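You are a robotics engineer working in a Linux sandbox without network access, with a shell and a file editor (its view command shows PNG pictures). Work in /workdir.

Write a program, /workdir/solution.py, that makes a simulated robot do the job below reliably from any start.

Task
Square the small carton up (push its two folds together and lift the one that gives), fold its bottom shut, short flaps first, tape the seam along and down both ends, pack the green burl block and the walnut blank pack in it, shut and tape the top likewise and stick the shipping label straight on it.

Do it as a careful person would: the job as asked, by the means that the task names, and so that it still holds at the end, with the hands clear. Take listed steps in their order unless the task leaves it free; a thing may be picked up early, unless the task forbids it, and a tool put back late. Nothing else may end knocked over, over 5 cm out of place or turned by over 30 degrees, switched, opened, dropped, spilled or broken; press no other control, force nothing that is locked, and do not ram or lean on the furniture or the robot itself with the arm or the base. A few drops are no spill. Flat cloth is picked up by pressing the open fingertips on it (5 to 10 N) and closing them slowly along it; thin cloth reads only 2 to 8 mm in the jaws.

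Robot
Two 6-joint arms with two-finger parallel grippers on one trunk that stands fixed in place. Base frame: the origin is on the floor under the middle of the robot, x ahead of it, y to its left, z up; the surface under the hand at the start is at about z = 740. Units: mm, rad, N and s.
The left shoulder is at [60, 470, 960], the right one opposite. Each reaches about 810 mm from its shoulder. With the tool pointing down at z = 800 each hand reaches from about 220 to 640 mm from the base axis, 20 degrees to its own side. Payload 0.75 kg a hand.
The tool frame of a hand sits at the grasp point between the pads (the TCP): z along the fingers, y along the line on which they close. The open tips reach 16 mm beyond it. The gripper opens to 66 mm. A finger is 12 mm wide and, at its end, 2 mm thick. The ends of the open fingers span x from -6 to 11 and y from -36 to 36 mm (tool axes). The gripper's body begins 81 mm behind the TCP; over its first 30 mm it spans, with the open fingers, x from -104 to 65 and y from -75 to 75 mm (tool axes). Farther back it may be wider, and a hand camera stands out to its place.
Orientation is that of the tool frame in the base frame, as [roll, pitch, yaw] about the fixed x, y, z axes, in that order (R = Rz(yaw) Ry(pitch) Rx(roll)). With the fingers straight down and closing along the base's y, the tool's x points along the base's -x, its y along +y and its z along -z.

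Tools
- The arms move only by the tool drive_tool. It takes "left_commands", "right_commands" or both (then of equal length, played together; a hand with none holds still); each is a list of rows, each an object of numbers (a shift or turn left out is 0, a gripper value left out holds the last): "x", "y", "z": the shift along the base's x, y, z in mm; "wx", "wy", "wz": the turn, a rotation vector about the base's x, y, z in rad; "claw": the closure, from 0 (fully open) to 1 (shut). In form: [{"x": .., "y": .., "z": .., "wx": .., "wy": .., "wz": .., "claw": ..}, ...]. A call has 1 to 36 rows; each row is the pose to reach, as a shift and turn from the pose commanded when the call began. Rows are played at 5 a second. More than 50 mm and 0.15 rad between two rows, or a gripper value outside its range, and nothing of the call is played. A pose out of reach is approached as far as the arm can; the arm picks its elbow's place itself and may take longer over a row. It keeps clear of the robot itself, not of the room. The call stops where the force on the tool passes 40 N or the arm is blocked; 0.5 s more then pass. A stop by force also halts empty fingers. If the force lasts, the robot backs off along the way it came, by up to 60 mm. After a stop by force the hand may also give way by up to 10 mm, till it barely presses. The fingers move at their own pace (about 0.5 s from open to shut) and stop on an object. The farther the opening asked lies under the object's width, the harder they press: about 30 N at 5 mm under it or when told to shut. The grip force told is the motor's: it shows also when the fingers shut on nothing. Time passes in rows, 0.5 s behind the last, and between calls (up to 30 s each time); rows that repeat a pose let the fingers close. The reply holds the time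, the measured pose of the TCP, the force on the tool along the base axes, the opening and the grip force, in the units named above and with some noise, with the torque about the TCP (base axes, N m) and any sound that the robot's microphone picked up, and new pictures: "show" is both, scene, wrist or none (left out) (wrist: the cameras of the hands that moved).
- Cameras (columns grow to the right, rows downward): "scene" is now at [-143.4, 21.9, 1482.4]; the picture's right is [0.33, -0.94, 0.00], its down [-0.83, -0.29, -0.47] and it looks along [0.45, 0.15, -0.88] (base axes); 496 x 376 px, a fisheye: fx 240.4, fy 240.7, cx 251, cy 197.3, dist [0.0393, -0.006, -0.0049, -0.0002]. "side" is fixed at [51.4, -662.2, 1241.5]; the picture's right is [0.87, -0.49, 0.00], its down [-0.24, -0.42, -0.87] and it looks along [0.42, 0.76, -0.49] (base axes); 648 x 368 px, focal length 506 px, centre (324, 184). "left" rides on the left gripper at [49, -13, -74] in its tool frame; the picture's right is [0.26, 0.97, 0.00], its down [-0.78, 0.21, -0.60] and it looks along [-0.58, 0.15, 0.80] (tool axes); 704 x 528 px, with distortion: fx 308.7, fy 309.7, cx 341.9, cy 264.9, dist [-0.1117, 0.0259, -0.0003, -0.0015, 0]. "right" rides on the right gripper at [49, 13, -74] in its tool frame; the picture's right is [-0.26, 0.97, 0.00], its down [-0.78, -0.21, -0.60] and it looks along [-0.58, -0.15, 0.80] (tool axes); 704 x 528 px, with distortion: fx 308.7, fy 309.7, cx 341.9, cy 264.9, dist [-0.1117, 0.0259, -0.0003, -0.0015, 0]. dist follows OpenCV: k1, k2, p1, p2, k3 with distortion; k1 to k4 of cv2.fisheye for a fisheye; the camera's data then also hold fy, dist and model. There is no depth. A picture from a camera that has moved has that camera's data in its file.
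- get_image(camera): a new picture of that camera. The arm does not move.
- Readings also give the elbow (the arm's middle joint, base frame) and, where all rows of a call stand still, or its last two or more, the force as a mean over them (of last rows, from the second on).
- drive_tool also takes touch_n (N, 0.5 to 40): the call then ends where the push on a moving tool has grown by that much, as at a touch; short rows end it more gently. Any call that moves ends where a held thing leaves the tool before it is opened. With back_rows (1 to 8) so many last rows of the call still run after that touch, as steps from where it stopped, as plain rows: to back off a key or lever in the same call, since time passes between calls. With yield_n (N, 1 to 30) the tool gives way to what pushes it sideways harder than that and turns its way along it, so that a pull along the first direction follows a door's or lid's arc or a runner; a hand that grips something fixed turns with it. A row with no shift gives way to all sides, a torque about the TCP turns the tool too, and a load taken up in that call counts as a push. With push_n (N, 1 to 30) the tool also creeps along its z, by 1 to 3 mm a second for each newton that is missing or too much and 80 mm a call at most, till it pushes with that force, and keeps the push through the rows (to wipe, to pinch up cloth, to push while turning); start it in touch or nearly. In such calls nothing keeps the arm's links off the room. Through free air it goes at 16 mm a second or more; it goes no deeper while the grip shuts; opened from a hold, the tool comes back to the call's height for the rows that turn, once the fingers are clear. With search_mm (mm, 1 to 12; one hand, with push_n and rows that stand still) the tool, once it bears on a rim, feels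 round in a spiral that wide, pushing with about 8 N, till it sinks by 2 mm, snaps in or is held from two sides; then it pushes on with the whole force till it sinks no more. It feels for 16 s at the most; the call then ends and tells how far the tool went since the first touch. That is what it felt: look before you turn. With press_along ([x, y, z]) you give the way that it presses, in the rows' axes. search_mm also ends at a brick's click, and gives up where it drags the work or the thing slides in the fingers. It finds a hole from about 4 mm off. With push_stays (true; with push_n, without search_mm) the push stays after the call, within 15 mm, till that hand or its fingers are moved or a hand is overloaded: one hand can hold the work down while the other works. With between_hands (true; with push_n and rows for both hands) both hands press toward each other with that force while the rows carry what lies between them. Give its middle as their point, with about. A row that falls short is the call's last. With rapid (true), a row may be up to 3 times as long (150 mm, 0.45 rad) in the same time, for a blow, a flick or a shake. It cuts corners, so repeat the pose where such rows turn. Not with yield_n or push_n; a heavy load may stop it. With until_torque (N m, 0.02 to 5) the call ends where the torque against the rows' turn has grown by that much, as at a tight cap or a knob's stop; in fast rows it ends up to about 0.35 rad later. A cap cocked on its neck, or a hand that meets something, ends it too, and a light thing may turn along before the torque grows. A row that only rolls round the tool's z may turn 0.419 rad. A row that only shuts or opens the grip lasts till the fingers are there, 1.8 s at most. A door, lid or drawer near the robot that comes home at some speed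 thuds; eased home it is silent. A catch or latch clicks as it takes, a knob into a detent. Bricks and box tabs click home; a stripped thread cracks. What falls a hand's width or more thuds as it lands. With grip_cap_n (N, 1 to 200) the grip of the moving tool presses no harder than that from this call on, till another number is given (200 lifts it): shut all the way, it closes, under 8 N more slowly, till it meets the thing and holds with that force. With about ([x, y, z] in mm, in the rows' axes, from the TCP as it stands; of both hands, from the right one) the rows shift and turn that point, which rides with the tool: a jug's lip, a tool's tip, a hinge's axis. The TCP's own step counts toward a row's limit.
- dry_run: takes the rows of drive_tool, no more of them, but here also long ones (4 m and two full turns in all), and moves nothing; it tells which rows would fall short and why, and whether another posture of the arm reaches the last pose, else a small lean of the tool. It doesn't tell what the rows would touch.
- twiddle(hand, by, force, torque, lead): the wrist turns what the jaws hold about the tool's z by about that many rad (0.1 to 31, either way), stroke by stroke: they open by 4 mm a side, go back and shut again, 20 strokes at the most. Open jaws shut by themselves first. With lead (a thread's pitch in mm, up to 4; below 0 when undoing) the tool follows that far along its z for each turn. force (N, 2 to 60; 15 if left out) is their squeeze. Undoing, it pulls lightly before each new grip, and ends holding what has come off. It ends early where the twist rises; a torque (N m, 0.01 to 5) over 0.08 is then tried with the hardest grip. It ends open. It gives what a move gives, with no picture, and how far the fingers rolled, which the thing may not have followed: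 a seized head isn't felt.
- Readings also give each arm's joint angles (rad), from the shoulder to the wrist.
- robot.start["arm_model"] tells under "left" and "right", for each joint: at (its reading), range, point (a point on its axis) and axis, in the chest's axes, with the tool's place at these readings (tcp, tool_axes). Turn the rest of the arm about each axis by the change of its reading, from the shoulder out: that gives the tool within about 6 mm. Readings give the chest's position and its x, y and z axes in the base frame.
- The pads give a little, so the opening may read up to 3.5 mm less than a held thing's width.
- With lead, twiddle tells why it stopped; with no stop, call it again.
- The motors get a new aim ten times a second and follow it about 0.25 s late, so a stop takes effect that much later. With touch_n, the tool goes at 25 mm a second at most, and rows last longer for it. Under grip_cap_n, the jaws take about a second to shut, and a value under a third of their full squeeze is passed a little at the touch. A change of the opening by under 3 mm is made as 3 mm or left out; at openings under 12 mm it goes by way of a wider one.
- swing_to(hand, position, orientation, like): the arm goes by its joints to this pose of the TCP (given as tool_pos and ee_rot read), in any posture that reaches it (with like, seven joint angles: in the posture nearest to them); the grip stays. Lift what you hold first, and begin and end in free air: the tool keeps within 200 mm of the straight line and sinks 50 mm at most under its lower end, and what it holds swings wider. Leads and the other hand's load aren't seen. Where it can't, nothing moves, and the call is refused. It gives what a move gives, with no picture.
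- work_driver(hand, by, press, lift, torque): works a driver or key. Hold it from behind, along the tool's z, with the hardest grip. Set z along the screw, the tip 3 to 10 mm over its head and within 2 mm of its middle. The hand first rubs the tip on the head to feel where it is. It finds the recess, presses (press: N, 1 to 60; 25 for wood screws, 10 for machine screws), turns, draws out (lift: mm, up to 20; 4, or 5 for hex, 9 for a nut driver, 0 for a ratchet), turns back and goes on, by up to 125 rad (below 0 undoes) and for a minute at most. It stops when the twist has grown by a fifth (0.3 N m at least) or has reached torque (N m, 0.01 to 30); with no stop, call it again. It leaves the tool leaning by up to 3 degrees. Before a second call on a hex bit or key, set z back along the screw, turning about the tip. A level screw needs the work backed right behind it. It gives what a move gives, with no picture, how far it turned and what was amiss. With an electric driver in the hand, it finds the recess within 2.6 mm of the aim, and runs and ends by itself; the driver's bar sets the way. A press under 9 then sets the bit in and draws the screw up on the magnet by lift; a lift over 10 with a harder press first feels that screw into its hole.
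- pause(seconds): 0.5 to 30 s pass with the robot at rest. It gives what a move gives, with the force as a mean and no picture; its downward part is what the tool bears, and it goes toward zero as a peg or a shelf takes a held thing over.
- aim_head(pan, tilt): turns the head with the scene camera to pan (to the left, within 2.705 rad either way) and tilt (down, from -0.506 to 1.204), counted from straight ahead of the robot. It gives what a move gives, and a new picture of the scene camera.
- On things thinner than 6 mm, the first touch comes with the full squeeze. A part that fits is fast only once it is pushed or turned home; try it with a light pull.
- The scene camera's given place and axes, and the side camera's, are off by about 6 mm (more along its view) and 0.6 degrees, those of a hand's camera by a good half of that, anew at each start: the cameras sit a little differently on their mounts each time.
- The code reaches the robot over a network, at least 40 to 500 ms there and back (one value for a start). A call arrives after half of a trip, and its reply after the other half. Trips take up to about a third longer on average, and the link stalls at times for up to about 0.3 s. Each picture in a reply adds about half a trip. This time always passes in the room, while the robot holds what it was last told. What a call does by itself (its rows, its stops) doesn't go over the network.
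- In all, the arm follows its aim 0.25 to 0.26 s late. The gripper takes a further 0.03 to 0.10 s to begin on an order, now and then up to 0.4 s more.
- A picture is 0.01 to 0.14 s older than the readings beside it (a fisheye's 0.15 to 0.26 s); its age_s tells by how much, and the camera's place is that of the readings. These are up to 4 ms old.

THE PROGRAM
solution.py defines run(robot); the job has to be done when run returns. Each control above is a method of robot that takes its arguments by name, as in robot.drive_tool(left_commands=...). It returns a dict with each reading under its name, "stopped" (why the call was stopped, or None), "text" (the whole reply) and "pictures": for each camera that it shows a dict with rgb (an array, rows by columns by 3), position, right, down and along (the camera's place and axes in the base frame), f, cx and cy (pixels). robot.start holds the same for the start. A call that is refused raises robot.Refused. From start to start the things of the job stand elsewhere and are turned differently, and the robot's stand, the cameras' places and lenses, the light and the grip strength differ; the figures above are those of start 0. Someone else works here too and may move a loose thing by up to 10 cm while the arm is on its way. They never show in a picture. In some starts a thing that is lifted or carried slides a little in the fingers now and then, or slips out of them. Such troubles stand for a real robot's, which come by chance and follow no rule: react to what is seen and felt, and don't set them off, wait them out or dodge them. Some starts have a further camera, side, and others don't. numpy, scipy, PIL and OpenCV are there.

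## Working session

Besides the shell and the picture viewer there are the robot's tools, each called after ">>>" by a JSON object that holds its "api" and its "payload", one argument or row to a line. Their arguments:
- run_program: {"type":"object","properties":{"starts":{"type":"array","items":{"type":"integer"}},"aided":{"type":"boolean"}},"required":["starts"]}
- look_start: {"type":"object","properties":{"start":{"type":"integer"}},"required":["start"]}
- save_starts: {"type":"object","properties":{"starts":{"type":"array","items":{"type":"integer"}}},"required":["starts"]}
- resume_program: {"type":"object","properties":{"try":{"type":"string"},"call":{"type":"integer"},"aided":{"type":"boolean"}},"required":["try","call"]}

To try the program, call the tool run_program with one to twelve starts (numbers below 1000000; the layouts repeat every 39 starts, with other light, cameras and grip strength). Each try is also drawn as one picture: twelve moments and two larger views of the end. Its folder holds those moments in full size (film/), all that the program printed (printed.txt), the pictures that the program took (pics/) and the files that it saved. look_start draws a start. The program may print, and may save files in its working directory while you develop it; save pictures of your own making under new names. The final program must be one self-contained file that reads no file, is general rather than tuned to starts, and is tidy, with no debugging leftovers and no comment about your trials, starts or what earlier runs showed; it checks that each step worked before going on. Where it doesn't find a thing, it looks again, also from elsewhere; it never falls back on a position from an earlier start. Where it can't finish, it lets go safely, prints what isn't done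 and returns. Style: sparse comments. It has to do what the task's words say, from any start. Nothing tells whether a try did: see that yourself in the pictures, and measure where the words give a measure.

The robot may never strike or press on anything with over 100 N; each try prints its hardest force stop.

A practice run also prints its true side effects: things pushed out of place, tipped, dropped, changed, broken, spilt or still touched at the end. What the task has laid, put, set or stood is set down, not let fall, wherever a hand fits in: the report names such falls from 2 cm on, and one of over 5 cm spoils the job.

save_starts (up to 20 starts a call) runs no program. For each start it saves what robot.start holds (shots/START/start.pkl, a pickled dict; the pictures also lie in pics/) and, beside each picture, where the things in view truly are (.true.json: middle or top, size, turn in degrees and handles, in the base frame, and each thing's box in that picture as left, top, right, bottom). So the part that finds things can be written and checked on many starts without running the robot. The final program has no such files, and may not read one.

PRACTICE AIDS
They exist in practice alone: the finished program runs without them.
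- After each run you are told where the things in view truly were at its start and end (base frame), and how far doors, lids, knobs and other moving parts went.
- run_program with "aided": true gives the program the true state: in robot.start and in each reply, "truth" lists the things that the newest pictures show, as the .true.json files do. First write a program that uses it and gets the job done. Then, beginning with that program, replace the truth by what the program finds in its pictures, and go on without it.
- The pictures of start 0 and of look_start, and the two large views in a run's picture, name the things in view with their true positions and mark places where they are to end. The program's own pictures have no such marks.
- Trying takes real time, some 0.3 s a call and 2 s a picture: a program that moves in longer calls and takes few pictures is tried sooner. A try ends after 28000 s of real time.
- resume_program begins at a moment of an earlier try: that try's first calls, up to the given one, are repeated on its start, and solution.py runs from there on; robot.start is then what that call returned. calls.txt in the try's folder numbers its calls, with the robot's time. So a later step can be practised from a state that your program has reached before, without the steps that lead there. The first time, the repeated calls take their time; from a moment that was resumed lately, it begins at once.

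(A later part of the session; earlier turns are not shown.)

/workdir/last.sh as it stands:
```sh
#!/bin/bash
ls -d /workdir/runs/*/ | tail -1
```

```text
truly, at the start (base frame, mm): small carton middle [497.0, -180.0, 742.0], turned -91.0 degrees; green burl block middle [393.0, 25.0, 757.0], turned -106.0 degrees; small carton inside top [453.0, -179.0, 818.0], turned -91.0 degrees; walnut blank pack middle [283.0, 101.0, 751.0], turned -95.0 degrees; shipping label middle [546.0, 31.0, 815.0], turned -62.0 degrees; maple pen blank middle [347.0, 265.0, 785.0], turned -90.0 degrees; small carton left bottom flap middle [413.0, -143.0, 748.0], turned to 0.0 degrees (shut 90.0, open 0.0); small carton front bottom flap middle [409.0, -178.0, 742.0], turned to 0.0 degrees (shut 90.0, open 0.0); small carton back bottom flap middle [405.0, -328.0, 751.0], turned to 0.0 degrees (shut 90.0, open 0.0); label feeder middle [569.0, 43.0, 777.0], turned -62.0 degrees; blue sealing ring middle [281.0, 281.0, 767.0], turned -90.0 degrees; maple pen blank middle [347.0, 310.0, 785.0], turned -90.0 degrees; small carton left wall middle [498.0, -145.0, 748.0], turned to 2.0 degrees (shut 90.0, open 0.0); small carton back wall middle [494.0, -330.0, 751.0], turned to 178.0 degrees (shut 90.0, open 0.0); maple pen blank middle [347.0, 355.0, 785.0], turned -90.0 degrees; blue sealing ring middle [281.0, 337.0, 767.0], turned -90.0 degrees
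truly, at the end (base frame, mm): small carton middle [332.0, -247.0, 792.0], turned 147.0 degrees; green burl block middle [368.0, -183.0, 760.0], turned -122.0 degrees; small carton inside top [373.0, -182.0, 748.0], turned 147.0 degrees; walnut blank pack middle [367.0, -182.0, 788.0], turned -122.0 degrees; shipping label middle [357.0, -202.0, 845.0], turned -121.0 degrees; black dial gauge middle [347.0, 500.0, 787.0], turned -90.0 degrees; inlet valve middle [342.0, 442.0, 774.0], turned -90.0 degrees; maple pen blank middle [347.0, 355.0, 785.0], turned -90.0 degrees; fittings board middle [315.0, 390.0, 755.0], turned -90.0 degrees; maple pen blank middle [347.0, 310.0, 785.0], turned -90.0 degrees; small carton front top flap middle [352.0, -215.0, 843.0], turned to 90.3 degrees (shut 90.0, open 0.0); maple pen blank middle [347.0, 265.0, 785.0], turned -90.0 degrees; red tape gun middle [459.0, -496.0, 769.0], turned -12.0 degrees; small carton left top flap middle [433.0, -222.0, 839.0], turned to 90.0 degrees (shut 90.0, open 0.0); chamber base middle [430.0, 670.0, 820.0], turned -90.0 degrees; chamber lid middle [512.0, 430.0, 760.0], turned -90.0 degrees
truly, parts that move: small carton left bottom flap turns from 90 (shut) to 0 (open) degrees: 0 at the start, 0 to 143.4 on the way, 89.7 at the end; small carton front bottom flap turns from 90 (shut) to 0 (open) degrees: 0 at the start, -1 to 90.4 on the way, 90 at the end; small carton back bottom flap turns from 90 (shut) to 0 (open) degrees: 0 at the start, -1.7 to 90.4 on the way, 90 at the end; small carton left wall turns from 90 (shut) to 0 (open) degrees: 2 at the start, 2 to 135 on the way, 88.6 at the end; small carton back wall turns from 90 (shut) to 0 (open) degrees: 178 at the start, 45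 to 178 on the way, 91.4 at the end; small carton left top flap turns from 90 (shut) to 0 (open) degrees: 0 at the start, 0 to 146.2 on the way, 90 at the end; small carton front top flap turns from 90 (shut) to 0 (open) degrees: 0 at the start, -75.3 to 90.3 on the way, 90.3 at the end; small carton back top flap turns from 90 (shut) to 0 (open) degrees: 0 at the start, -47.7 to 90.3 on the way, 90.3 at the end

start 1027: the program ran to its end; ended at 867 s after 412 calls; force stops 0; side effects: none; picture: runs/095_start1027/film.png
truly, at the start (base frame, mm): small carton middle [438.0, -68.0, 742.0], turned -87.0 degrees; green burl block middle [398.0, 131.0, 757.0], turned -40.0 degrees; small carton inside top [394.0, -70.0, 818.0], turned -87.0 degrees; walnut blank pack middle [419.0, 268.0, 751.0], turned 25.0 degrees; shipping label middle [562.0, 233.0, 815.0], turned -112.0 degrees; maple pen blank middle [397.0, 365.0, 785.0], turned -90.0 degrees; small carton left bottom flap middle [352.0, -38.0, 748.0], turned to 0.0 degrees (shut 90.0, open 0.0); small carton front bottom flap middle [350.0, -73.0, 742.0], turned to 0.0 degrees (shut 90.0, open 0.0); small carton left wall middle [436.0, -33.0, 748.0], turned to 2.0 degrees (shut 90.0, open 0.0); maple pen blank middle [397.0, 410.0, 785.0], turned -90.0 degrees; blue sealing ring middle [331.0, 381.0, 767.0], turned -90.0 degrees; small carton back bottom flap middle [358.0, -223.0, 751.0], turned to 0.0 degrees (shut 90.0, open 0.0); small carton back wall middle [446.0, -218.0, 751.0], turned to 178.0 degrees (shut 90.0, open 0.0); maple pen blank middle [397.0, 455.0, 785.0], turned -90.0 degrees; blue sealing ring middle [331.0, 437.0, 767.0], turned -90.0 degrees; small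 carton left top flap middle [521.0, -29.0, 748.0], turned to 0.0 degrees (shut 90.0, open 0.0)
truly, at the end (base frame, mm): small carton middle [322.0, -147.0, 792.0], turned 147.0 degrees; green burl block middle [363.0, -83.0, 760.0], turned -122.0 degrees; walnut blank pack middle [361.0, -84.0, 788.0], turned 58.0 degrees; shipping label middle [345.0, -105.0, 845.0], turned -124.0 degrees; maple pen blank middle [397.0, 455.0, 785.0], turned -90.0 degrees; black dial gauge middle [397.0, 600.0, 787.0], turned -90.0 degrees; maple pen blank middle [397.0, 410.0, 785.0], turned -90.0 degrees; inlet valve middle [392.0, 542.0, 774.0], turned -90.0 degrees; wide steel washer middle [331.0, 605.0, 767.0], turned -90.0 degrees; fittings board middle [365.0, 490.0, 755.0], turned -90.0 degrees; maple pen blank middle [397.0, 365.0, 785.0], turned -90.0 degrees; red tape gun middle [491.0, -459.0, 769.0], turned 12.0 degrees
truly, parts that move: small carton left bottom flap turns from 90 (shut) to 0 (open) degrees: 0 at the start, 0 to 144.1 on the way, 89.7 at the end; small carton front bottom flap turns from 90 (shut) to 0 (open) degrees: 0 at the start, 0 to 90.4 on the way, 90 at the end; small carton left wall turns from 90 (shut) to 0 (open) degrees: 2 at the start, 2 to 135 on the way, 91.8 at the end; small carton back bottom flap turns from 90 (shut) to 0 (open) degrees: 0 at the start, 0 to 90.3 on the way, 90 at the end; small carton back wall turns from 90 (shut) to 0 (open) degrees: 178 at the start, 45 to 178 on the way, 88.2 at the end; small carton left top flap turns from 90 (shut) to 0 (open) degrees: 0 at the start, 0 to 145 on the way, 90 at the end; small carton front top flap turns from 90 (shut) to 0 (open) degrees: 0 at the start, -75.2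 to 90.4 on the way, 90.3 at the end; small carton back top flap turns from 90 (shut) to 0 (open) degrees: 0 at the start, -44.1 to 90.4 on the way, 90.2 at the end

start 1036: the program ran to its end; ended at 967 s after 439 calls; force stops 0; side effects: none; picture: runs/095_start1036/film.png
truly, at the start (base frame, mm): green burl block middle [403.0, 56.0, 757.0], turned -77.0 degrees; small carton inside top [440.0, -188.0, 818.0], turned -130.0 degrees; walnut blank pack middle [362.0, 178.0, 751.0], turned -159.0 degrees; shipping label middle [494.0, 61.0, 815.0], turned -92.0 degrees; small carton back wall middle [378.0, -332.0, 751.0], turned to 178.0 degrees (shut 90.0, open 0.0); small carton back bottom flap middle [310.0, -275.0, 751.0], turned to 0.0 degrees (shut 90.0, open 0.0); small carton right bottom flap middle [290.0, -304.0, 744.0], turned to -0.0 degrees (shut 90.0, open 0.0); small carton front bottom flap middle [406.0, -160.0, 742.0], turned to 0.0 degrees (shut 90.0, open 0.0); small carton left wall middle [497.0, -190.0, 748.0], turned to 2.0 degrees (shut 90.0, open 0.0); small carton left bottom flap middle [431.0, -135.0, 748.0], turned to 0.0 degrees (shut 90.0, open 0.0); small carton back top flap middle [446.0, -389.0, 751.0], turned to 0.0 degrees (shut 90.0, open 0.0); small carton front top flap middle [542.0, -274.0, 742.0], turned to 0.0 degrees (shut 90.0, open 0.0); small carton left top flap middle [562.0, -244.0, 748.0], turned to 0.0 degrees (shut 90.0, open 0.0); maple pen blank middle [347.0, 265.0, 785.0], turned -90.0 degrees; blue sealing ring middle [281.0, 281.0, 767.0], turned -90.0 degrees; maple pen blank middle [347.0, 310.0, 785.0], turned -90.0 degrees
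truly, at the end (base frame, mm): small carton middle [329.0, -144.0, 792.0], turned 147.0 degrees; green burl block middle [369.0, -77.0, 760.0], turned -123.0 degrees; small carton inside top [370.0, -79.0, 748.0], turned 147.0 degrees; walnut blank pack middle [367.0, -79.0, 788.0], turned -123.0 degrees; shipping label middle [351.0, -105.0, 845.0], turned -122.0 degrees; black dial gauge middle [347.0, 500.0, 787.0], turned -90.0 degrees; inlet valve middle [342.0, 442.0, 774.0], turned -90.0 degrees; maple pen blank middle [347.0, 355.0, 785.0], turned -90.0 degrees; fittings board middle [315.0, 390.0, 755.0], turned -90.0 degrees; maple pen blank middle [347.0, 310.0, 785.0], turned -90.0 degrees; red tape gun middle [387.0, -626.0, 769.0], turned 5.0 degrees; blue sealing ring middle [281.0, 281.0, 767.0], turned -90.0 degrees; maple pen blank middle [347.0, 265.0, 785.0], turned -90.0 degrees; chamber base middle [430.0, 670.0, 820.0], turned -90.0 degrees; chamber lid middle [512.0, 430.0, 760.0], turned -90.0 degrees
truly, parts that move: small carton back wall turns from 90 (shut) to 0 (open) degrees: 178 at the start, 45 to 178 on the way, 89.6 at the end; small carton back bottom flap turns from 90 (shut) to 0 (open) degrees: 0 at the start, -0.3 to 90.6 on the way, 90 at the end; small carton right bottom flap turns from 90 (shut) to 0 (open) degrees: -0 at the start, -0 to 145.4 on the way, 89.7 at the end; small carton front bottom flap turns from 90 (shut) to 0 (open) degrees: 0 at the start, -1.4 to 90.6 on the way, 90 at the end; small carton left wall turns from 90 (shut) to 0 (open) degrees: 2 at the start, 2 to 135 on the way, 90.4 at the end; small carton left bottom flap turns from 90 (shut) to 0 (open) degrees: 0 at the start, 0 to 143.7 on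 the way, 89.7 at the end; small carton back top flap turns from 90 (shut) to 0 (open) degrees: 0 at the start, -39.2 to 90.4 on the way, 90.3 at the end; small carton front top flap turns from 90 (shut) to 0 (open) degrees: 0 at the start, -74.4 to 90.5 on the way, 90.4 at the end

start 1038: the program ran to its end; ended at 908 s after 430 calls; force stops 0; side effects: none; picture: runs/095_start1038/film.png
truly, at the start (base frame, mm): small carton middle [406.0, -51.0, 742.0], turned -52.0 degrees; green burl block middle [365.0, 160.0, 757.0], turned 169.0 degrees; small carton inside top [370.0, -78.0, 818.0], turned -52.0 degrees; walnut blank pack middle [409.0, 302.0, 751.0], turned -39.0 degrees; shipping label middle [554.0, 204.0, 815.0], turned -118.0 degrees; maple pen blank middle [397.0, 415.0, 785.0], turned -90.0 degrees; small carton left bottom flap middle [317.0, -75.0, 748.0], turned to 0.0 degrees (shut 90.0, open 0.0); label feeder middle [577.0, 192.0, 777.0], turned -118.0 degrees; blue sealing ring middle [331.0, 431.0, 767.0], turned -90.0 degrees; maple pen blank middle [397.0, 460.0, 785.0], turned -90.0 degrees; small carton front bottom flap middle [335.0, -105.0, 742.0], turned to 0.0 degrees (shut 90.0, open 0.0); small carton left wall middle [384.0, -23.0, 748.0], turned to 2.0 degrees (shut 90.0, open 0.0); small carton left top flap middle [451.0, 29.0, 748.0], turned to 0.0 degrees (shut 90.0, open 0.0); maple pen blank middle [397.0, 505.0, 785.0], turned -90.0 degrees; blue sealing ring middle [331.0, 487.0, 767.0], turned -90.0 degrees; small carton front top flap middle [476.0, 3.0, 742.0], turned to 0.0 degrees (shut 90.0, open 0.0)
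truly, at the end (base frame, mm): small carton middle [321.0, -154.0, 792.0], turned 146.0 degrees; green burl block middle [360.0, -88.0, 760.0], turned -124.0 degrees; small carton inside top [364.0, -90.0, 748.0], turned 146.0 degrees; walnut blank pack middle [359.0, -92.0, 788.0], turned -123.0 degrees; shipping label middle [343.0, -111.0, 845.0], turned -124.0 degrees; maple pen blank middle [397.0, 505.0, 785.0], turned -90.0 degrees; maple pen blank middle [397.0, 460.0, 785.0], turned -90.0 degrees; maple pen blank middle [397.0, 415.0, 785.0], turned -90.0 degrees; inlet valve middle [392.0, 592.0, 774.0], turned -90.0 degrees; black dial gauge middle [397.0, 650.0, 787.0], turned -90.0 degrees; fittings board middle [365.0, 540.0, 755.0], turned -90.0 degrees
truly, parts that move: small carton left bottom flap turns from 90 (shut) to 0 (open) degrees: 0 at the start, 0 to 143.8 on the way, 89.7 at the end; small carton front bottom flap turns from 90 (shut) to 0 (open) degrees: 0 at the start, -2.1 to 90.6 on the way, 90 at the end; small carton left wall turns from 90 (shut) to 0 (open) degrees: 2 at the start, 2 to 135 on the way, 89.2 at the end; small carton left top flap turns from 90 (shut) to 0 (open) degrees: 0 at the start, 0 to 146.1 on the way, 91.8 at the end; small carton front top flap turns from 90 (shut) to 0 (open) degrees: 0 at the start, -72.9 to 90.6 on the way, 90.4 at the end; small carton back top flap turns from 90 (shut) to 0 (open) degrees: 0 at the start, -44.2 to 90.5 on the way, 90.4 at the end; small carton back wall turns from 90 (shut) to 0 (open) degrees: 178 at the start, 45 to 178 on the way, 90.8 at the end; small carton right top flap turns from 90 (shut) to 0 (open) degrees: -0 at the start, -0 to 143.8 on the way, 91.3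 at the end

start 1044: the program ran to its end; ended at 952 s after 420 calls; force stops 0; side effects: none; picture: runs/095_start1044/film.png
truly, at the start (base frame, mm): small carton middle [407.0, -281.0, 742.0], turned -82.0 degrees; green burl block middle [350.0, -10.0, 757.0], turned -41.0 degrees; small carton inside top [363.0, -287.0, 818.0], turned -82.0 degrees; walnut blank pack middle [517.0, 139.0, 751.0], turned -178.0 degrees; shipping label middle [548.0, -20.0, 815.0], turned -88.0 degrees; maple pen blank middle [397.0, 215.0, 785.0], turned -90.0 degrees; small carton left wall middle [402.0, -246.0, 748.0], turned to 2.0 degrees (shut 90.0, open 0.0); blue sealing ring middle [331.0, 231.0, 767.0], turned -90.0 degrees; small carton left bottom flap middle [318.0, -258.0, 748.0], turned to 0.0 degrees (shut 90.0, open 0.0); small carton front bottom flap middle [319.0, -293.0, 742.0], turned to 0.0 degrees (shut 90.0, open 0.0); maple pen blank middle [397.0, 260.0, 785.0], turned -90.0 degrees; small carton left top flap middle [487.0, -235.0, 748.0], turned to 0.0 degrees (shut 90.0, open 0.0); small carton back wall middle [427.0, -430.0, 751.0], turned to 178.0 degrees (shut 90.0, open 0.0); small carton front top flap middle [495.0, -269.0, 742.0], turned to 0.0 degrees (shut 90.0, open 0.0); small carton back bottom flap middle [339.0, -442.0, 751.0], turned to 0.0 degrees (shut 90.0, open 0.0); small carton back top flap middle [515.0, -418.0, 751.0], turned to 0.0 degrees (shut 90.0, open 0.0)
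truly, at the end (base frame, mm): small carton middle [335.0, -198.0, 792.0], turned 147.0 degrees; green burl block middle [374.0, -131.0, 760.0], turned -124.0 degrees; small carton inside top [377.0, -134.0, 748.0], turned 147.0 degrees; walnut blank pack middle [372.0, -132.0, 788.0], turned 57.0 degrees; shipping label middle [358.0, -156.0, 845.0], turned -120.0 degrees; black dial gauge middle [397.0, 450.0, 787.0], turned -90.0 degrees; inlet valve middle [392.0, 392.0, 774.0], turned -90.0 degrees; maple pen blank middle [397.0, 305.0, 785.0], turned -90.0 degrees; fittings board middle [365.0, 340.0, 755.0], turned -90.0 degrees; maple pen blank middle [397.0, 260.0, 785.0], turned -90.0 degrees; small carton front top flap middle [356.0, -166.0, 843.0], turned to 90.5 degrees (shut 90.0, open 0.0)
truly, parts that move: small carton left wall turns from 90 (shut) to 0 (open) degrees: 2 at the start, 2 to 135 on the way, 89 at the end; small carton left bottom flap turns from 90 (shut) to 0 (open) degrees: 0 at the start, 0 to 143.8 on the way, 89.7 at the end; small carton front bottom flap turns from 90 (shut) to 0 (open) degrees: 0 at the start, 0 to 90.7 on the way, 90 at the end; small carton left top flap turns from 90 (shut) to 0 (open) degrees: 0 at the start, 0 to 146.1 on the way, 93.6 at the end; small carton back wall turns from 90 (shut) to 0 (open) degrees: 178 at the start, 45 to 178 on the way, 91 at the end; small carton front top flap turns from 90 (shut) to 0 (open) degrees: 0 at the start, -75 to 90.8 on the way, 90.5 at the end; small carton back bottom flap turns from 90 (shut) to 0 (open) degrees: 0 at the start, 0 to 90.6 on the way, 90 at the end; small carton back top flap turns from 90 (shut) to 0 (open) degrees: 0 at the start, -37.3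 to 90.6 on the way, 90.4 at the end

start 1014: the program ran to its end; ended at 1055 s after 491 calls; force stops 0; side effects: none; picture: runs/095_start1014/film.png
truly, at the start (base frame, mm): small carton middle [427.0, -8.0, 742.0], turned -70.0 degrees; green burl block middle [359.0, 233.0, 757.0], turned 102.0 degrees; small carton inside top [385.0, -23.0, 818.0], turned -70.0 degrees; walnut blank pack middle [454.0, 294.0, 751.0], turned -75.0 degrees; shipping label middle [547.0, 231.0, 815.0], turned -90.0 degrees; small carton left bottom flap middle [335.0, -4.0, 748.0], turned to 0.0 degrees (shut 90.0, open 0.0); small carton front bottom flap middle [343.0, -38.0, 742.0], turned to 0.0 degrees (shut 90.0, open 0.0); small carton left wall middle [415.0, 25.0, 748.0], turned to 2.0 degrees (shut 90.0, open 0.0); maple pen blank middle [397.0, 415.0, 785.0], turned -90.0 degrees; small carton back bottom flap middle [394.0, -180.0, 751.0], turned to 0.0 degrees (shut 90.0, open 0.0); blue sealing ring middle [331.0, 431.0, 767.0], turned -90.0 degrees; label feeder middle [573.0, 231.0, 777.0], turned -90.0 degrees; maple pen blank middle [397.0, 460.0, 785.0], turned -90.0 degrees; small carton right bottom flap middle [410.0, -211.0, 744.0], turned to -0.0 degrees (shut 90.0, open 0.0); small carton back wall middle [478.0, -149.0, 751.0], turned to 178.0 degrees (shut 90.0, open 0.0); small carton left top flap middle [495.0, 53.0, 748.0], turned to 0.0 degrees (shut 90.0, open 0.0)
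truly, at the end (base frame, mm): small carton middle [329.0, -143.0, 792.0], turned 147.0 degrees; green burl block middle [368.0, -74.0, 760.0], turned -123.0 degrees; small carton inside top [371.0, -78.0, 748.0], turned 147.0 degrees; walnut blank pack middle [372.0, -68.0, 788.0], turned -123.0 degrees; shipping label middle [352.0, -103.0, 845.0], turned -123.0 degrees; maple pen blank middle [396.0, 505.0, 785.0], turned -90.0 degrees; maple pen blank middle [396.0, 460.0, 785.0], turned -90.0 degrees; maple pen blank middle [396.0, 414.0, 785.0], turned -91.0 degrees; inlet valve middle [392.0, 592.0, 774.0], turned -90.0 degrees; fittings board middle [364.0, 540.0, 755.0], turned -90.0 degrees; black dial gauge middle [397.0, 650.0, 787.0], turned -90.0 degrees
truly, parts that move: small carton left bottom flap turns from 90 (shut) to 0 (open) degrees: 0 at the start, 0 to 144.2 on the way, 89.7 at the end; small carton front bottom flap turns from 90 (shut) to 0 (open) degrees: 0 at the start, 0 to 90.5 on the way, 90 at the end; small carton left wall turns from 90 (shut) to 0 (open) degrees: 2 at the start, 2 to 135 on the way, 88.1 at the end; small carton back bottom flap turns from 90 (shut) to 0 (open) degrees: 0 at the start, -0.1 to 90.4 on the way, 90 at the end; small carton right bottom flap turns from 90 (shut) to 0 (open) degrees: -0 at the start, -0 to 145.3 on the way, 89.7 at the end; small carton back wall turns from 90 (shut) to 0 (open) degrees: 178 at the start, 45 to 178 on the way, 91.9 at the end; small carton left top flap turns from 90 (shut) to 0 (open) degrees: 0 at the start, 0 to 146.5 on the way, 90.3 at the end; small carton front top flap turns from 90 (shut) to 0 (open) degrees: 0 at the start, -73.9 to 90.5 on the way, 90.3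 at the end

start 1015: the program ran to its end; ended at 944 s after 451 calls; force stops 0; side effects: none; picture: runs/095_start1015/film.png
truly, at the start (base frame, mm): small carton middle [395.0, -135.0, 742.0], turned -90.0 degrees; green burl block middle [335.0, 65.0, 757.0], turned -4.0 degrees; small carton inside top [350.0, -135.0, 818.0], turned -90.0 degrees; walnut blank pack middle [363.0, 146.0, 751.0], turned -14.0 degrees; shipping label middle [505.0, 140.0, 815.0], turned -90.0 degrees; label feeder middle [531.0, 140.0, 777.0], turned -90.0 degrees; maple pen blank middle [347.0, 315.0, 785.0], turned -90.0 degrees; maple pen blank middle [347.0, 360.0, 785.0], turned -90.0 degrees; blue sealing ring middle [281.0, 331.0, 767.0], turned -90.0 degrees; small carton left bottom flap middle [310.0, -100.0, 748.0], turned to 0.0 degrees (shut 90.0, open 0.0); small carton front bottom flap middle [306.0, -135.0, 742.0], turned to 0.0 degrees (shut 90.0, open 0.0); small carton left wall middle [395.0, -100.0, 748.0], turned to 2.0 degrees (shut 90.0, open 0.0); small carton back bottom flap middle [306.0, -285.0, 751.0], turned to 0.0 degrees (shut 90.0, open 0.0); maple pen blank middle [347.0, 405.0, 785.0], turned -90.0 degrees; small carton back wall middle [395.0, -285.0, 751.0], turned to 178.0 degrees (shut 90.0, open 0.0); small carton left top flap middle [480.0, -100.0, 748.0], turned to 0.0 degrees (shut 90.0, open 0.0)
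truly, at the end (base frame, mm): small carton middle [321.0, -147.0, 792.0], turned 147.0 degrees; green burl block middle [366.0, -83.0, 760.0], turned 57.0 degrees; small carton inside top [364.0, -83.0, 748.0], turned 147.0 degrees; walnut blank pack middle [367.0, -82.0, 788.0], turned -124.0 degrees; shipping label middle [347.0, -106.0, 845.0], turned -123.0 degrees; black dial gauge middle [347.0, 550.0, 787.0], turned -90.0 degrees; inlet valve middle [342.0, 492.0, 774.0], turned -90.0 degrees; maple pen blank middle [347.0, 405.0, 785.0], turned -90.0 degrees; maple pen blank middle [347.0, 360.0, 785.0], turned -90.0 degrees; fittings board middle [315.0, 440.0, 755.0], turned -90.0 degrees; maple pen blank middle [347.0, 315.0, 785.0], turned -90.0 degrees; red tape gun middle [429.0, -543.0, 769.0], turned 7.0 degrees; chamber lid middle [512.0, 480.0, 760.0], turned -90.0 degrees
truly, parts that move: small carton left bottom flap turns from 90 (shut) to 0 (open) degrees: 0 at the start, 0 to 143.6 on the way, 89.7 at the end; small carton front bottom flap turns from 90 (shut) to 0 (open) degrees: 0 at the start, -0.8 to 90.4 on the way, 90 at the end; small carton left wall turns from 90 (shut) to 0 (open) degrees: 2 at the start, 2 to 135 on the way, 91.6 at the end; small carton back bottom flap turns from 90 (shut) to 0 (open) degrees: 0 at the start, 0 to 90.3 on the way, 90 at the end; small carton back wall turns from 90 (shut) to 0 (open) degrees: 178 at the start, 45 to 178 on the way, 88.4 at the end; small carton left top flap turns from 90 (shut) to 0 (open) degrees: 0 at the start, -0.7 to 145.4 on the way, 90 at the end; small carton right bottom flap turns from 90 (shut) to 0 (open) degrees: -0 at the start, -0.1 to 145.5 on the way, 89.7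 at the end; small carton front top flap turns from 90 (shut) to 0 (open) degrees: 0 at the start, -73.2 to 90.4 on the way, 90.3 at the end

start 1016: the program ran to its end; ended at 824 s after 401 calls; force stops 0; side effects: none; picture: runs/095_start1016/film.png
truly, at the start (base frame, mm): small carton middle [420.0, -85.0, 742.0], turned -86.0 degrees; green burl block middle [455.0, 148.0, 757.0], turned 54.0 degrees; small carton inside top [376.0, -88.0, 818.0], turned -86.0 degrees; walnut blank pack middle [489.0, 310.0, 751.0], turned -104.0 degrees; shipping label middle [596.0, 250.0, 815.0], turned -70.0 degrees; small carton left bottom flap middle [333.0, -56.0, 748.0], turned to 0.0 degrees (shut 90.0, open 0.0); small carton front bottom flap middle [332.0, -92.0, 742.0], turned to 0.0 degrees (shut 90.0, open 0.0); small carton left wall middle [418.0, -50.0, 748.0], turned to 2.0 degrees (shut 90.0, open 0.0); small carton back bottom flap middle [342.0, -241.0, 751.0], turned to 0.0 degrees (shut 90.0, open 0.0); small carton back wall middle [431.0, -235.0, 751.0], turned to 178.0 degrees (shut 90.0, open 0.0); small carton left top flap middle [502.0, -44.0, 748.0], turned to 0.0 degrees (shut 90.0, open 0.0); maple pen blank middle [397.0, 415.0, 785.0], turned -90.0 degrees; small carton front top flap middle [509.0, -79.0, 742.0], turned to 0.0 degrees (shut 90.0, open 0.0); small carton back top flap middle [519.0, -228.0, 751.0], turned to 0.0 degrees (shut 90.0, open 0.0); blue sealing ring middle [331.0, 431.0, 767.0], turned -90.0 degrees; maple pen blank middle [397.0, 460.0, 785.0], turned -90.0 degrees
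truly, at the end (base frame, mm): small carton middle [322.0, -156.0, 792.0], turned 150.0 degrees; green burl block middle [357.0, -90.0, 760.0], turned 60.0 degrees; small carton inside top [360.0, -89.0, 748.0], turned 150.0 degrees; walnut blank pack middle [360.0, -87.0, 788.0], turned 59.0 degrees; shipping label middle [337.0, -107.0, 845.0], turned -120.0 degrees; wide steel washer middle [331.0, 543.0, 767.0], turned -90.0 degrees; maple pen blank middle [397.0, 505.0, 785.0], turned -90.0 degrees; maple pen blank middle [397.0, 460.0, 785.0], turned -90.0 degrees; maple pen blank middle [397.0, 415.0, 785.0], turned -90.0 degrees; wide steel washer middle [331.0, 599.0, 767.0], turned -90.0 degrees; push-in hose tail middle [397.0, 548.0, 769.0], turned -90.0 degrees; inlet valve middle [392.0, 592.0, 774.0], turned -90.0 degrees; black dial gauge middle [397.0, 650.0, 787.0], turned -90.0 degrees; fittings board middle [365.0, 540.0, 755.0], turned -90.0 degrees; wide steel washer middle [331.0, 655.0, 767.0], turned -90.0 degrees; red tape gun middle [450.0, -401.0, 769.0], turned -8.0 degrees
truly, parts that move: small carton left bottom flap turns from 90 (shut) to 0 (open) degrees: 0 at the start, 0 to 142.8 on the way, 89.7 at the end; small carton front bottom flap turns from 90 (shut) to 0 (open) degrees: 0 at the start, -1.4 to 90.5 on the way, 90 at the end; small carton left wall turns from 90 (shut) to 0 (open) degrees: 2 at the start, 2 to 135 on the way, 89 at the end; small carton back bottom flap turns from 90 (shut) to 0 (open) degrees: 0 at the start, -1.6 to 90.5 on the way, 90 at the end; small carton back wall turns from 90 (shut) to 0 (open) degrees: 178 at the start, 45 to 178 on the way, 91 at the end; small carton left top flap turns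 from 90 (shut) to 0 (open) degrees: 0 at the start, 0 to 146.1 on the way, 90.9 at the end; small carton front top flap turns from 90 (shut) to 0 (open) degrees: 0 at the start, -72.4 to 90.5 on the way, 90.4 at the end; small carton back top flap turns from 90 (shut) to 0 (open) degrees: 0 at the start, -39.6 to 90.5 on the way, 90.3 at the end

start 1017: the program ran to its end; ended at 1158 s after 474 calls; force stops 0; side effects: none; picture: runs/095_start1017/film.png
truly, at the start (base frame, mm): small carton middle [395.0, -135.0, 742.0], turned -90.0 degrees; green burl block middle [372.0, 79.0, 757.0], turned 9.0 degrees; small carton inside top [350.0, -135.0, 818.0], turned -90.0 degrees; walnut blank pack middle [317.0, 241.0, 751.0], turned 10.0 degrees; shipping label middle [505.0, 140.0, 815.0], turned -90.0 degrees; small carton left bottom flap middle [310.0, -100.0, 748.0], turned to 0.0 degrees (shut 90.0, open 0.0); small carton front bottom flap middle [306.0, -135.0, 742.0], turned to 0.0 degrees (shut 90.0, open 0.0); maple pen blank middle [347.0, 315.0, 785.0], turned -90.0 degrees; small carton back bottom flap middle [306.0, -285.0, 751.0], turned to 0.0 degrees (shut 90.0, open 0.0); small carton left wall middle [395.0, -100.0, 748.0], turned to 2.0 degrees (shut 90.0, open 0.0); small carton back wall middle [395.0, -285.0, 751.0], turned to 178.0 degrees (shut 90.0, open 0.0); blue sealing ring middle [281.0, 331.0, 767.0], turned -90.0 degrees; maple pen blank middle [347.0, 360.0, 785.0], turned -90.0 degrees; label feeder middle [531.0, 140.0, 777.0], turned -90.0 degrees; small carton left top flap middle [480.0, -100.0, 748.0], turned to 0.0 degrees (shut 90.0, open 0.0); small carton front top flap middle [484.0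, -135.0, 742.0], turned to 0.0 degrees (shut 90.0, open 0.0)
truly, at the end (base frame, mm): small carton middle [330.0, -156.0, 792.0], turned 146.0 degrees; green burl block middle [370.0, -93.0, 760.0], turned -124.0 degrees; small carton inside top [373.0, -92.0, 748.0], turned 146.0 degrees; walnut blank pack middle [370.0, -95.0, 788.0], turned 57.0 degrees; shipping label middle [353.0, -111.0, 845.0], turned -123.0 degrees; black dial gauge middle [347.0, 550.0, 787.0], turned -90.0 degrees; wide steel washer middle [281.0, 499.0, 767.0], turned -90.0 degrees; wide steel washer middle [281.0, 443.0, 767.0], turned -90.0 degrees; inlet valve middle [342.0, 492.0, 774.0], turned -90.0 degrees; maple pen blank middle [347.0, 405.0, 785.0], turned -90.0 degrees; blue sealing ring middle [281.0, 387.0, 767.0], turned -90.0 degrees; maple pen blank middle [347.0, 360.0, 785.0], turned -90.0 degrees; fittings board middle [315.0, 440.0, 755.0], turned -90.0 degrees; blue sealing ring middle [281.0, 331.0, 767.0], turned -90.0 degrees; maple pen blank middle [347.0, 315.0, 785.0], turned -90.0 degrees; red tape gun middle [431.0, -544.0, 769.0], turned 5.0 degrees
truly, parts that move: small carton left bottom flap turns from 90 (shut) to 0 (open) degrees: 0 at the start, 0 to 144.2 on the way, 89.7 at the end; small carton front bottom flap turns from 90 (shut) to 0 (open) degrees: 0 at the start, -1 to 90.6 on the way, 90 at the end; small carton back bottom flap turns from 90 (shut) to 0 (open) degrees: 0 at the start, 0 to 90.4 on the way, 90 at the end; small carton left wall turns from 90 (shut) to 0 (open) degrees: 2 at the start, 2 to 135 on the way, 88.4 at the end; small carton back wall turns from 90 (shut) to 0 (open) degrees: 178 at the start, 45 to 178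 on the way, 91.6 at the end; small carton left top flap turns from 90 (shut) to 0 (open) degrees: 0 at the start, 0 to 146.7 on the way, 90 at the end; small carton front top flap turns from 90 (shut) to 0 (open) degrees: 0 at the start, -74.2 to 90.7 on the way, 90.3 at the end; small carton back top flap turns from 90 (shut) to 0 (open) degrees: 0 at the start, -39.5 to 90.5 on the way, 90.2 at the end
```

```bash
cd /workdir; for d in runs/095*; do echo "-- $d"; grep -E '^== END|EXC|FAILED|retry|  tape|  label|not seen|STOPPED|heard' $d/out.txt | cut -c1-130 | tr '\n' ';'; echo; done; cat q56.py
```

```text
-- runs/095_start1014
  [193] heard: snap;  tape seam 1.00 near 1.00;  tape far 1.00;  retry: the block isn't in the hand;  retry: the block isn't in the hand;  retry: the block isn't in the hand;  retry: the block isn't in the hand;  FAILED: the block isn't in the hand;  retry: the block isn't in the hand;  retry: the block isn't in the hand;  retry: the block isn't in the hand;  retry: the block isn't in the hand;  FAILED: the block isn't in the hand;  retry: the block isn't in the hand;  tape seam 1.00 near 1.00;  tape far 1.00;  label [2 0] 0.0;== END t=1054 ?;
-- runs/095_start1015
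  [85] STOPPED stopped in row 31 (right hand): the arm was blocked (hand on something;  FAILED: stopped in row 31 (right hand): the arm was blocked (hand on something outside); the commanded pose is now the measured ;  [250] heard: snap;  tape seam 1.00 near 1.00;  tape far 1.00;  [396] heard: snap;  tape seam 1.00 near 1.00;  tape far 0.92;  label [-2 4] 0.1;== END t=944 ?;
-- runs/095_start1016
  [185] heard: snap;  tape seam 1.00 near 1.00;  tape far 1.00;  [343] heard: snap;  tape seam 1.00 near 1.00;  tape far 1.00;  label [-9 4] 0.2;== END t=824 ?;
-- runs/095_start1017
  [101] STOPPED stopped in row 6 (right hand): the held thing left the tool; the comma;  [197] heard: snap;  tape seam 1.00 near 1.00;  tape far 1.00;  [318] STOPPED stopped in row 12 (right hand): the held thing left the tool; the comm;  retry: the right hand lost what it held;  [383] heard: snap;  [385] STOPPED stopped in row 17 (right hand): the held thing left the tool; the comm;  [385] heard: thud;  FAILED: the right hand lost what it held;  tape seam 1.00 near 1.00;  tape far 0.92;  label [-2 4] 1.0;== END t=1157 ?;
-- runs/095_start1021
  [101] STOPPED stopped in row 6 (right hand): the held thing left the tool; the comma;  [200] heard: snap;  tape seam 1.00 near 1.00;  tape far 1.00;  [340] heard: snap;  tape seam 1.00 near 1.00;  tape far 1.00;  label [-7 -4] 0.1;== END t=940 ?;
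-- runs/095_start1024
  [101] STOPPED stopped in row 6 (right hand): the held thing left the tool; the comma;  [157] STOPPED stopped in row 15 (right hand): the held thing left the tool; the comm;  [157] heard: thud;  retry: the right hand lost what it held;  [229] heard: snap;  tape seam 1.00 near 0.92;  tape far 1.00;  tape seam 1.00 near 1.00;  tape far 1.00;  label [-6 5] 0.5;== END t=890 ?;
-- runs/095_start1027
  retry: the block isn't in the hand;  retry: a block lies too near the label;  [122] STOPPED stopped in row 4 (right hand): the held thing left the tool; the comma;  [215] heard: snap;  tape seam 1.00 near 1.00;  tape far 1.00;  [357] heard: snap;  tape seam 1.00 near 1.00;  tape far 1.00;  label [-5 3] -0.9;== END t=866 ?;
-- runs/095_start1036
  [123] STOPPED stopped in row 6 (right hand): the held thing left the tool; the comma;  [220] heard: snap;  tape seam 1.00 near 1.00;  tape far 1.00;  [384] heard: snap;  tape seam 1.00 near 1.00;  tape far 1.00;  label [-3 -3] 0.9;== END t=967 ?;
-- runs/095_start1038
  [236] heard: snap;  tape seam 1.00 near 1.00;  tape far 1.00;  tape seam 1.00 near 1.00;  tape far 1.00;  label [-4 2] 0.1;== END t=908 ?;
-- runs/095_start1044
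  [108] STOPPED stopped in row 4 (right hand): the held thing left the tool; the comma;  [210] heard: snap;  tape seam 1.00 near 1.00;  tape far 1.00;  [357] heard: snap;  tape seam 1.00 near 1.00;  tape far 1.00;  label [-1 2] 2.9;== END t=951 ?;
-- runs/095_start1051
  [191] heard: snap;  tape seam 1.00 near 1.00;  tape far 1.00;  tape seam 1.00 near 1.00;  tape far 1.00;  label [-4 5] 0.2;== END t=809 ?;
-- runs/095_start1052
  [202] heard: snap;  tape seam 1.00 near 0.25;  FAILED: the tape doesn't cover the seam and both ends;  tape seam 1.00 near 0.25;  [277] heard: snap;  tape seam 1.00 near 1.00;  tape far 1.00;  tape seam 1.00 near 1.00;  tape far 1.00;  label [-2 2] 2.3;== END t=1119 ?;
from rl import *
import sys,re
ims=[]
def unwrap(v,rgb,rim,s,sc):
    ys=np.arange(-80,80,0.6); zs=np.arange(30,-125,-0.6)
    Y_,Z_=np.meshgrid(ys,zs)
    P=np.stack([s*(LONG/2+CARD-np.maximum(Z_,0)),s*Y_,np.minimum(Z_,0)+CARD],-1)
    px=((v.project(apply(rim,P))+0.25*(sc>1))*sc).astype(np.float32)
    im=cv2.remap(rgb,px,None,cv2.INTER_CUBIC).astype(float); im[50:]*=150/im[60:200,30:230,0].mean()
    im=Image.fromarray(im.clip(0,255).astype(np.uint8)); d=ImageDraw.Draw(im)
    for z in range(0,-121,-20): d.text((0,(30-z)/0.6-5),'- %d'%-z,fill=(0,255,255))
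    return im
for run in sys.argv[1:]:
    s=open(f'runs/{run}/out.txt').read()
    for m in re.finditer(r'\[(\d+) t\d+\] see (\w+) .* true \w+ \[(.*)\]\n  tape (.*)',s):
        n=int(m[1]); box=Carton('on flaps' if m[2]=='flaps' else 'on bottom',[float(x) for x in m[3].split()])
        fs={e['n']:f for f,e,*_ in frames(run,'right')}
        for k,v,tr,rig in views(run,'right',n,n+5): ims.append(tag(unwrap(v,np.array(Image.open(fs[k]).convert('RGB')),box.rim,1,2),'        '+run[9:]+' far '+m[2]))
        for k,v,tr,rig in views(run,'scene',n,n): ims.append(tag(unwrap(v,v.rgb,box.rim,-1,1),'        near'))
sheet(ims,6)
```

View /workdir/runs/095_start1052/film.png

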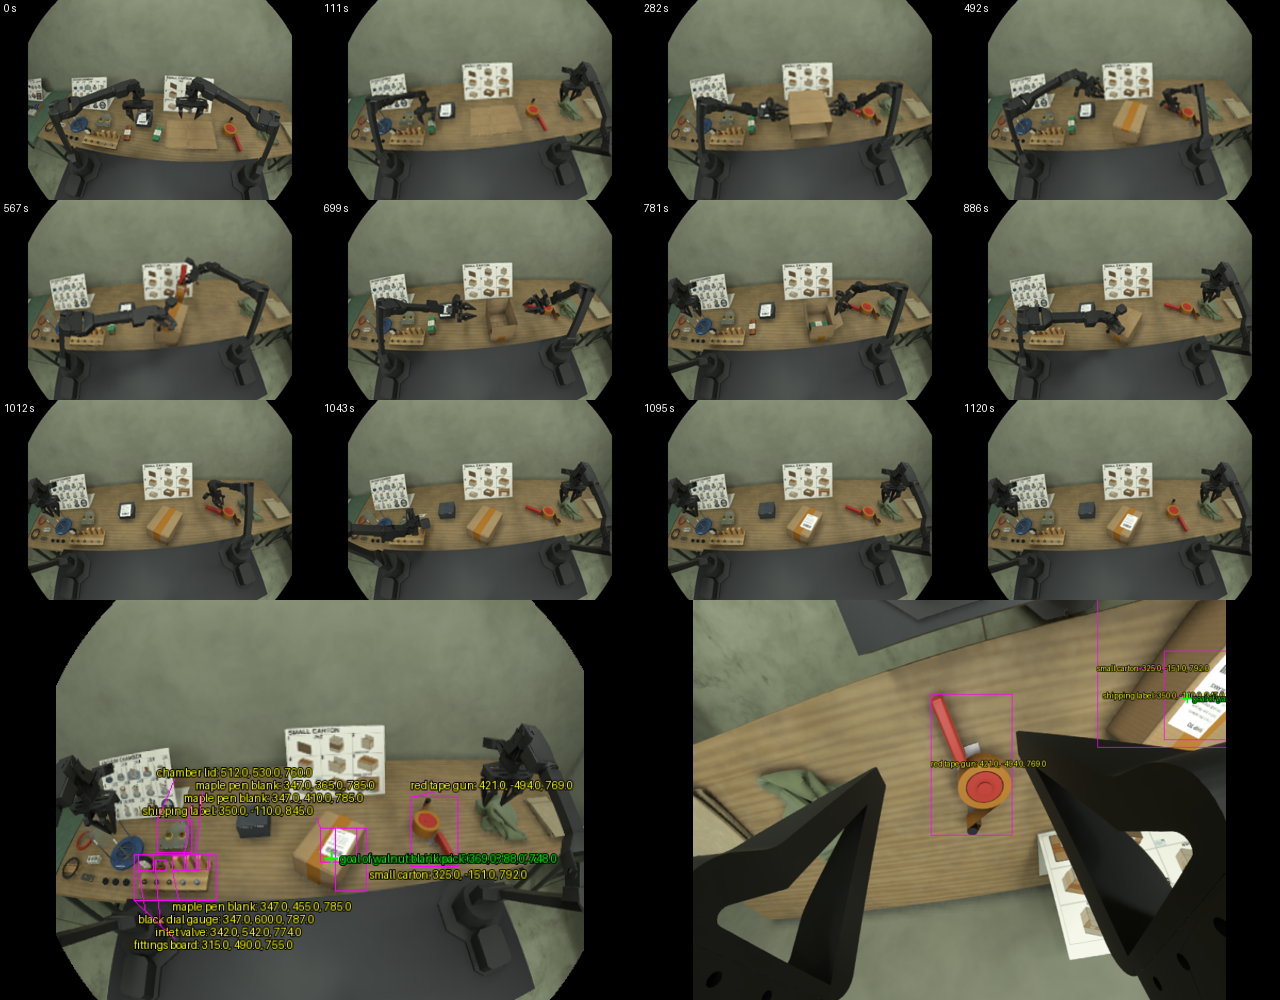

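```bash
cd /workdir && sed -n '/== 7/,/== 8/p' runs/095_start1014/out.txt | cut -c1-170 | head -70; cat lt.py; cat rl.py
```

```text
== 7 pack the blocks: call 218 t=454
[222 t468] see ottom [375 -156 0 87 0 -35 -3 -47 -1] 0.74 true ?
[226 t480] flap | L e[-1 -2 3] F[2 0 2] g44 | R e[4 2 0] F[0 0 0] g2 
[228 t482] green [359 234 740] y-77 true -; walnu [454 296 740] y-75 true -;
[229 t482] green [359 234 740] y-77 true -; walnu [454 295 740] y-75 true -;
   block shows [100 100]
[234 t495] lifted L [329 262 870] g44 - -
[236 t497] see ottom [361 -68 15 87 0 -34 -3 -42 -3] 0.71 true ?
[239 t510] down | L e[-2 2 -1] F[-3 5 2] g44 | R e[3 0 -1] F[0 -1 3] g2 
[241 t515] packed L [340 16 951] g62 - -
[244 t522] walnu [454 295 740] y-75 true -;
[245 t522] walnu [454 295 740] y-74 true -;
   block shows [89 67]
  retry: the block isn't in the hand
[252 t538] walnu [454 295 740] y-74 true -;
   block shows [100 67]
  retry: the block isn't in the hand
[259 t555] walnu [454 295 740] y-74 true -;
   block shows [89 78]
  retry: the block isn't in the hand
[266 t571] walnu [454 296 740] y-75 true -;
   block shows [78 67]
  retry: the block isn't in the hand
  FAILED: the block isn't in the hand
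[278 t596] see ottom [373 -178 0 89 0 -31 -3 -16 1] 0.81 true ?
   inside walnut blank pack 0.00
[285 t615] see ottom [378 -185 1 88 0 -48 -2 -35 0] 0.81 true ?
[289 t628] flap | L e[0 2 2] F[1 0 1] g44 | R e[3 0 1] F[0 -1 0] g3 
[291 t630] walnu [454 295 740] y-74 true -;
[292 t630] walnu [454 296 740] y-74 true -;
   block shows [89 67]
  retry: the block isn't in the hand
[299 t647] walnu [454 295 740] y-74 true -;
   block shows [89 67]
  retry: the block isn't in the hand
[306 t664] walnu [453 296 740] y-75 true -;
   block shows [67 67]
  retry: the block isn't in the hand
[313 t680] walnu [453 296 740] y-75 true -;
   block shows [78 67]
  retry: the block isn't in the hand
  FAILED: the block isn't in the hand
[325 t706] see ottom [379 -178 0 88 0 -46 -2 -34 0] 0.83 true ?
   inside walnut blank pack 0.00
[332 t722] flap | L e[0 1 3] F[2 0 2] g60 | R e[2 1 -2] F[-1 -1 0] g2 
[334 t724] walnu [454 296 740] y-74 true -;
[335 t724] walnu [454 296 740] y-75 true -;
   block shows [78 67]
  retry: the block isn't in the hand
[342 t741] walnu [454 296 740] y-74 true -;
   block shows [89 67]
[351 t760] walnu [425 292 740] y-76 true -;
   block shows [78 67]
[356 t772] lifted L [410 262 868] g43 - -
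[358 t774] see ottom [361 -73 16 87 0 -46 -3 -34 -1] 0.82 true ?
[361 t783] down | L e[-1 -4 8] F[0 2 5] g43 | R e[2 -2 -3] F[-1 -4 2] g2 
[363 t787] packed L [333 21 953] g62 - -
[366 t795] see ottom [364 -77 -33 87 0 -45 -4 -34 1] 0.82 true ?
[369 t799] see ottom [364 -77 -33 88 0 -45 -4 -33 1] 0.80 true ?
== 8 fold the top shut: call 369 t=799
import pickle,sys,subprocess,numpy as np
d=subprocess.getoutput('./last.sh') if len(sys.argv)<4 else subprocess.getoutput('ls -d runs/%s* | head -1'%sys.argv[3])
names=sys.argv[4:] or ['small carton','small carton left wall']
f=lambda a:str(np.round(a).astype(int).tolist()).replace(',','')
for e in pickle.load(open(d+'/log.pkl','rb')):
    r=e['reply']
    if int(sys.argv[1])<=e['n']<=int(sys.argv[2]) and e['name']!='get_image':
        T={t['name']:t for t in r.get('truth',[])}
        s=' '.join('%s %s'%(f(T[n]['centre']),T[n].get('now') if T[n].get('now') is not None else 'y%s t%s'%(T[n].get('yaw'),T[n].get('tilt'))) for n in names if n in T)
        print(e['n'],e['name'][:3],'L',f(r['left_tool_pos']),f(r['left_contact_force']),'R',f(r['right_tool_pos']),f(r['right_contact_force']),'g%d'%r['right_finger_gap'],s,(r.get('stopped') or '')[11:30])
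"""Replay a run's pictures with its calibration: views(run, cam) yields (call, view, truth, rig)."""
from plib import *
def views(run, cam, lo=0, hi=9999):
    d = sorted(glob.glob('/workdir/runs/%s*/' % run), key=len)[0]
    S = pickle.load(open(sorted(glob.glob(d + 'state_*.pkl'))[-1], 'rb'))
    for f, e, last, seen, mem in frames(run, cam):
        if lo <= e['n'] <= hi:
            rig = Rig(Fake(last)); errors.update(S['errors']); eyes = Eyes.__new__(Eyes); eyes.__dict__.update(S["eyes"], rig=rig, head_known=True)
            pic = {**e['pics'][cam], 'rgb': np.array(Image.open(f).convert('RGB'))}; rig.picture = lambda n: pic
            yield e['n'], eyes.view(pic) if cam == 'scene' else View(pic) if cam == 'side' else eyes.hand_view(getattr(rig, cam)), {**mem, **seen}, rig
def over(v, edges=(), solids=None, sc=1):
    rgb = v.rgb.copy(); im = Image.fromarray(rgb).resize((int(rgb.shape[1]*sc), int(rgb.shape[0]*sc))); dr = ImageDraw.Draw(im)
    if len(edges):
        if solids is not None: edges = edges[~screened(v.T[:3, 3], edges.mean(1), solids)]
        for a, b in (v.project(edges)+.5)*sc: dr.line([*(a*.8+b*.2), *(a*.2+b*.8)], fill=(0, 255, 255))
    return im
def sheet(ims, cols, out='v/m.png'):
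    w, h = max(i.width for i in ims), max(i.height for i in ims); M = Image.new('RGB', (w*cols, h*math.ceil(len(ims)/cols)))
    for k, im in enumerate(ims): M.paste(im, (w*(k%cols), h*(k//cols)))
    M.save(out)
def tag(im, s): ImageDraw.Draw(im).text((3, 3), str(s), fill=(255, 255, 0)); return im
```

```bash
cd /workdir && sed -n '/== 1 /,/== 2/p' runs/095_start1027/out.txt | cut -c1-170 | head -40
```

```text
== 1 make room: call 33 t=58
[34 t58] green [400 131 740] y-39 true -; walnu [423 268 740] y24 true -;
[35 t58] green [400 131 740] y-40 true -; walnu [421 269 740] y25 true -;
   block shows [100 100]
  retry: the block isn't in the hand
[42 t77] green [465 169 740] y-40 true -; walnu [422 268 740] y24 true -;
   block shows [100 100]
  retry: a block lies too near the label
[47 t86] green [464 169 740] y-40 true -; walnu [423 268 740] y24 true -;
   block shows [100 100]
[56 t102] green [436 179 740] y-41 true -; walnu [422 268 740] y25 true -;
   block shows [100 100]
[61 t114] lifted L [438 161 866] g44 - -
[63 t119] walnu [421 270 740] y23 true -;
[67 t131] down | L e[1 -2 2] F[-1 0 2] g44 | R e[3 -3 2] F[0 1 -1] g66 
[72 t143] green [420 267 762] y23 true -; walnu [420 267 740] y23 true -;
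   gun [320 88 32 76 80] 90 0.81 [495 -457] 12
  spot [ 356.  -123.3] parking [ 450. -570.] -125
   gun [320 82 72 76 79] 90 0.81 [495 -457] 12
   gun [326 92 36 75 80] 91 0.80 [495 -457] 12
   gun shows 3764 3713
  turn_gun from [495 -457 740] 13 1.0 comfort 0.30
   gun [328 170 22 71 196] 87 0.82 [451 -572] -123
== 2 square the carton up: call 85 t=166
```

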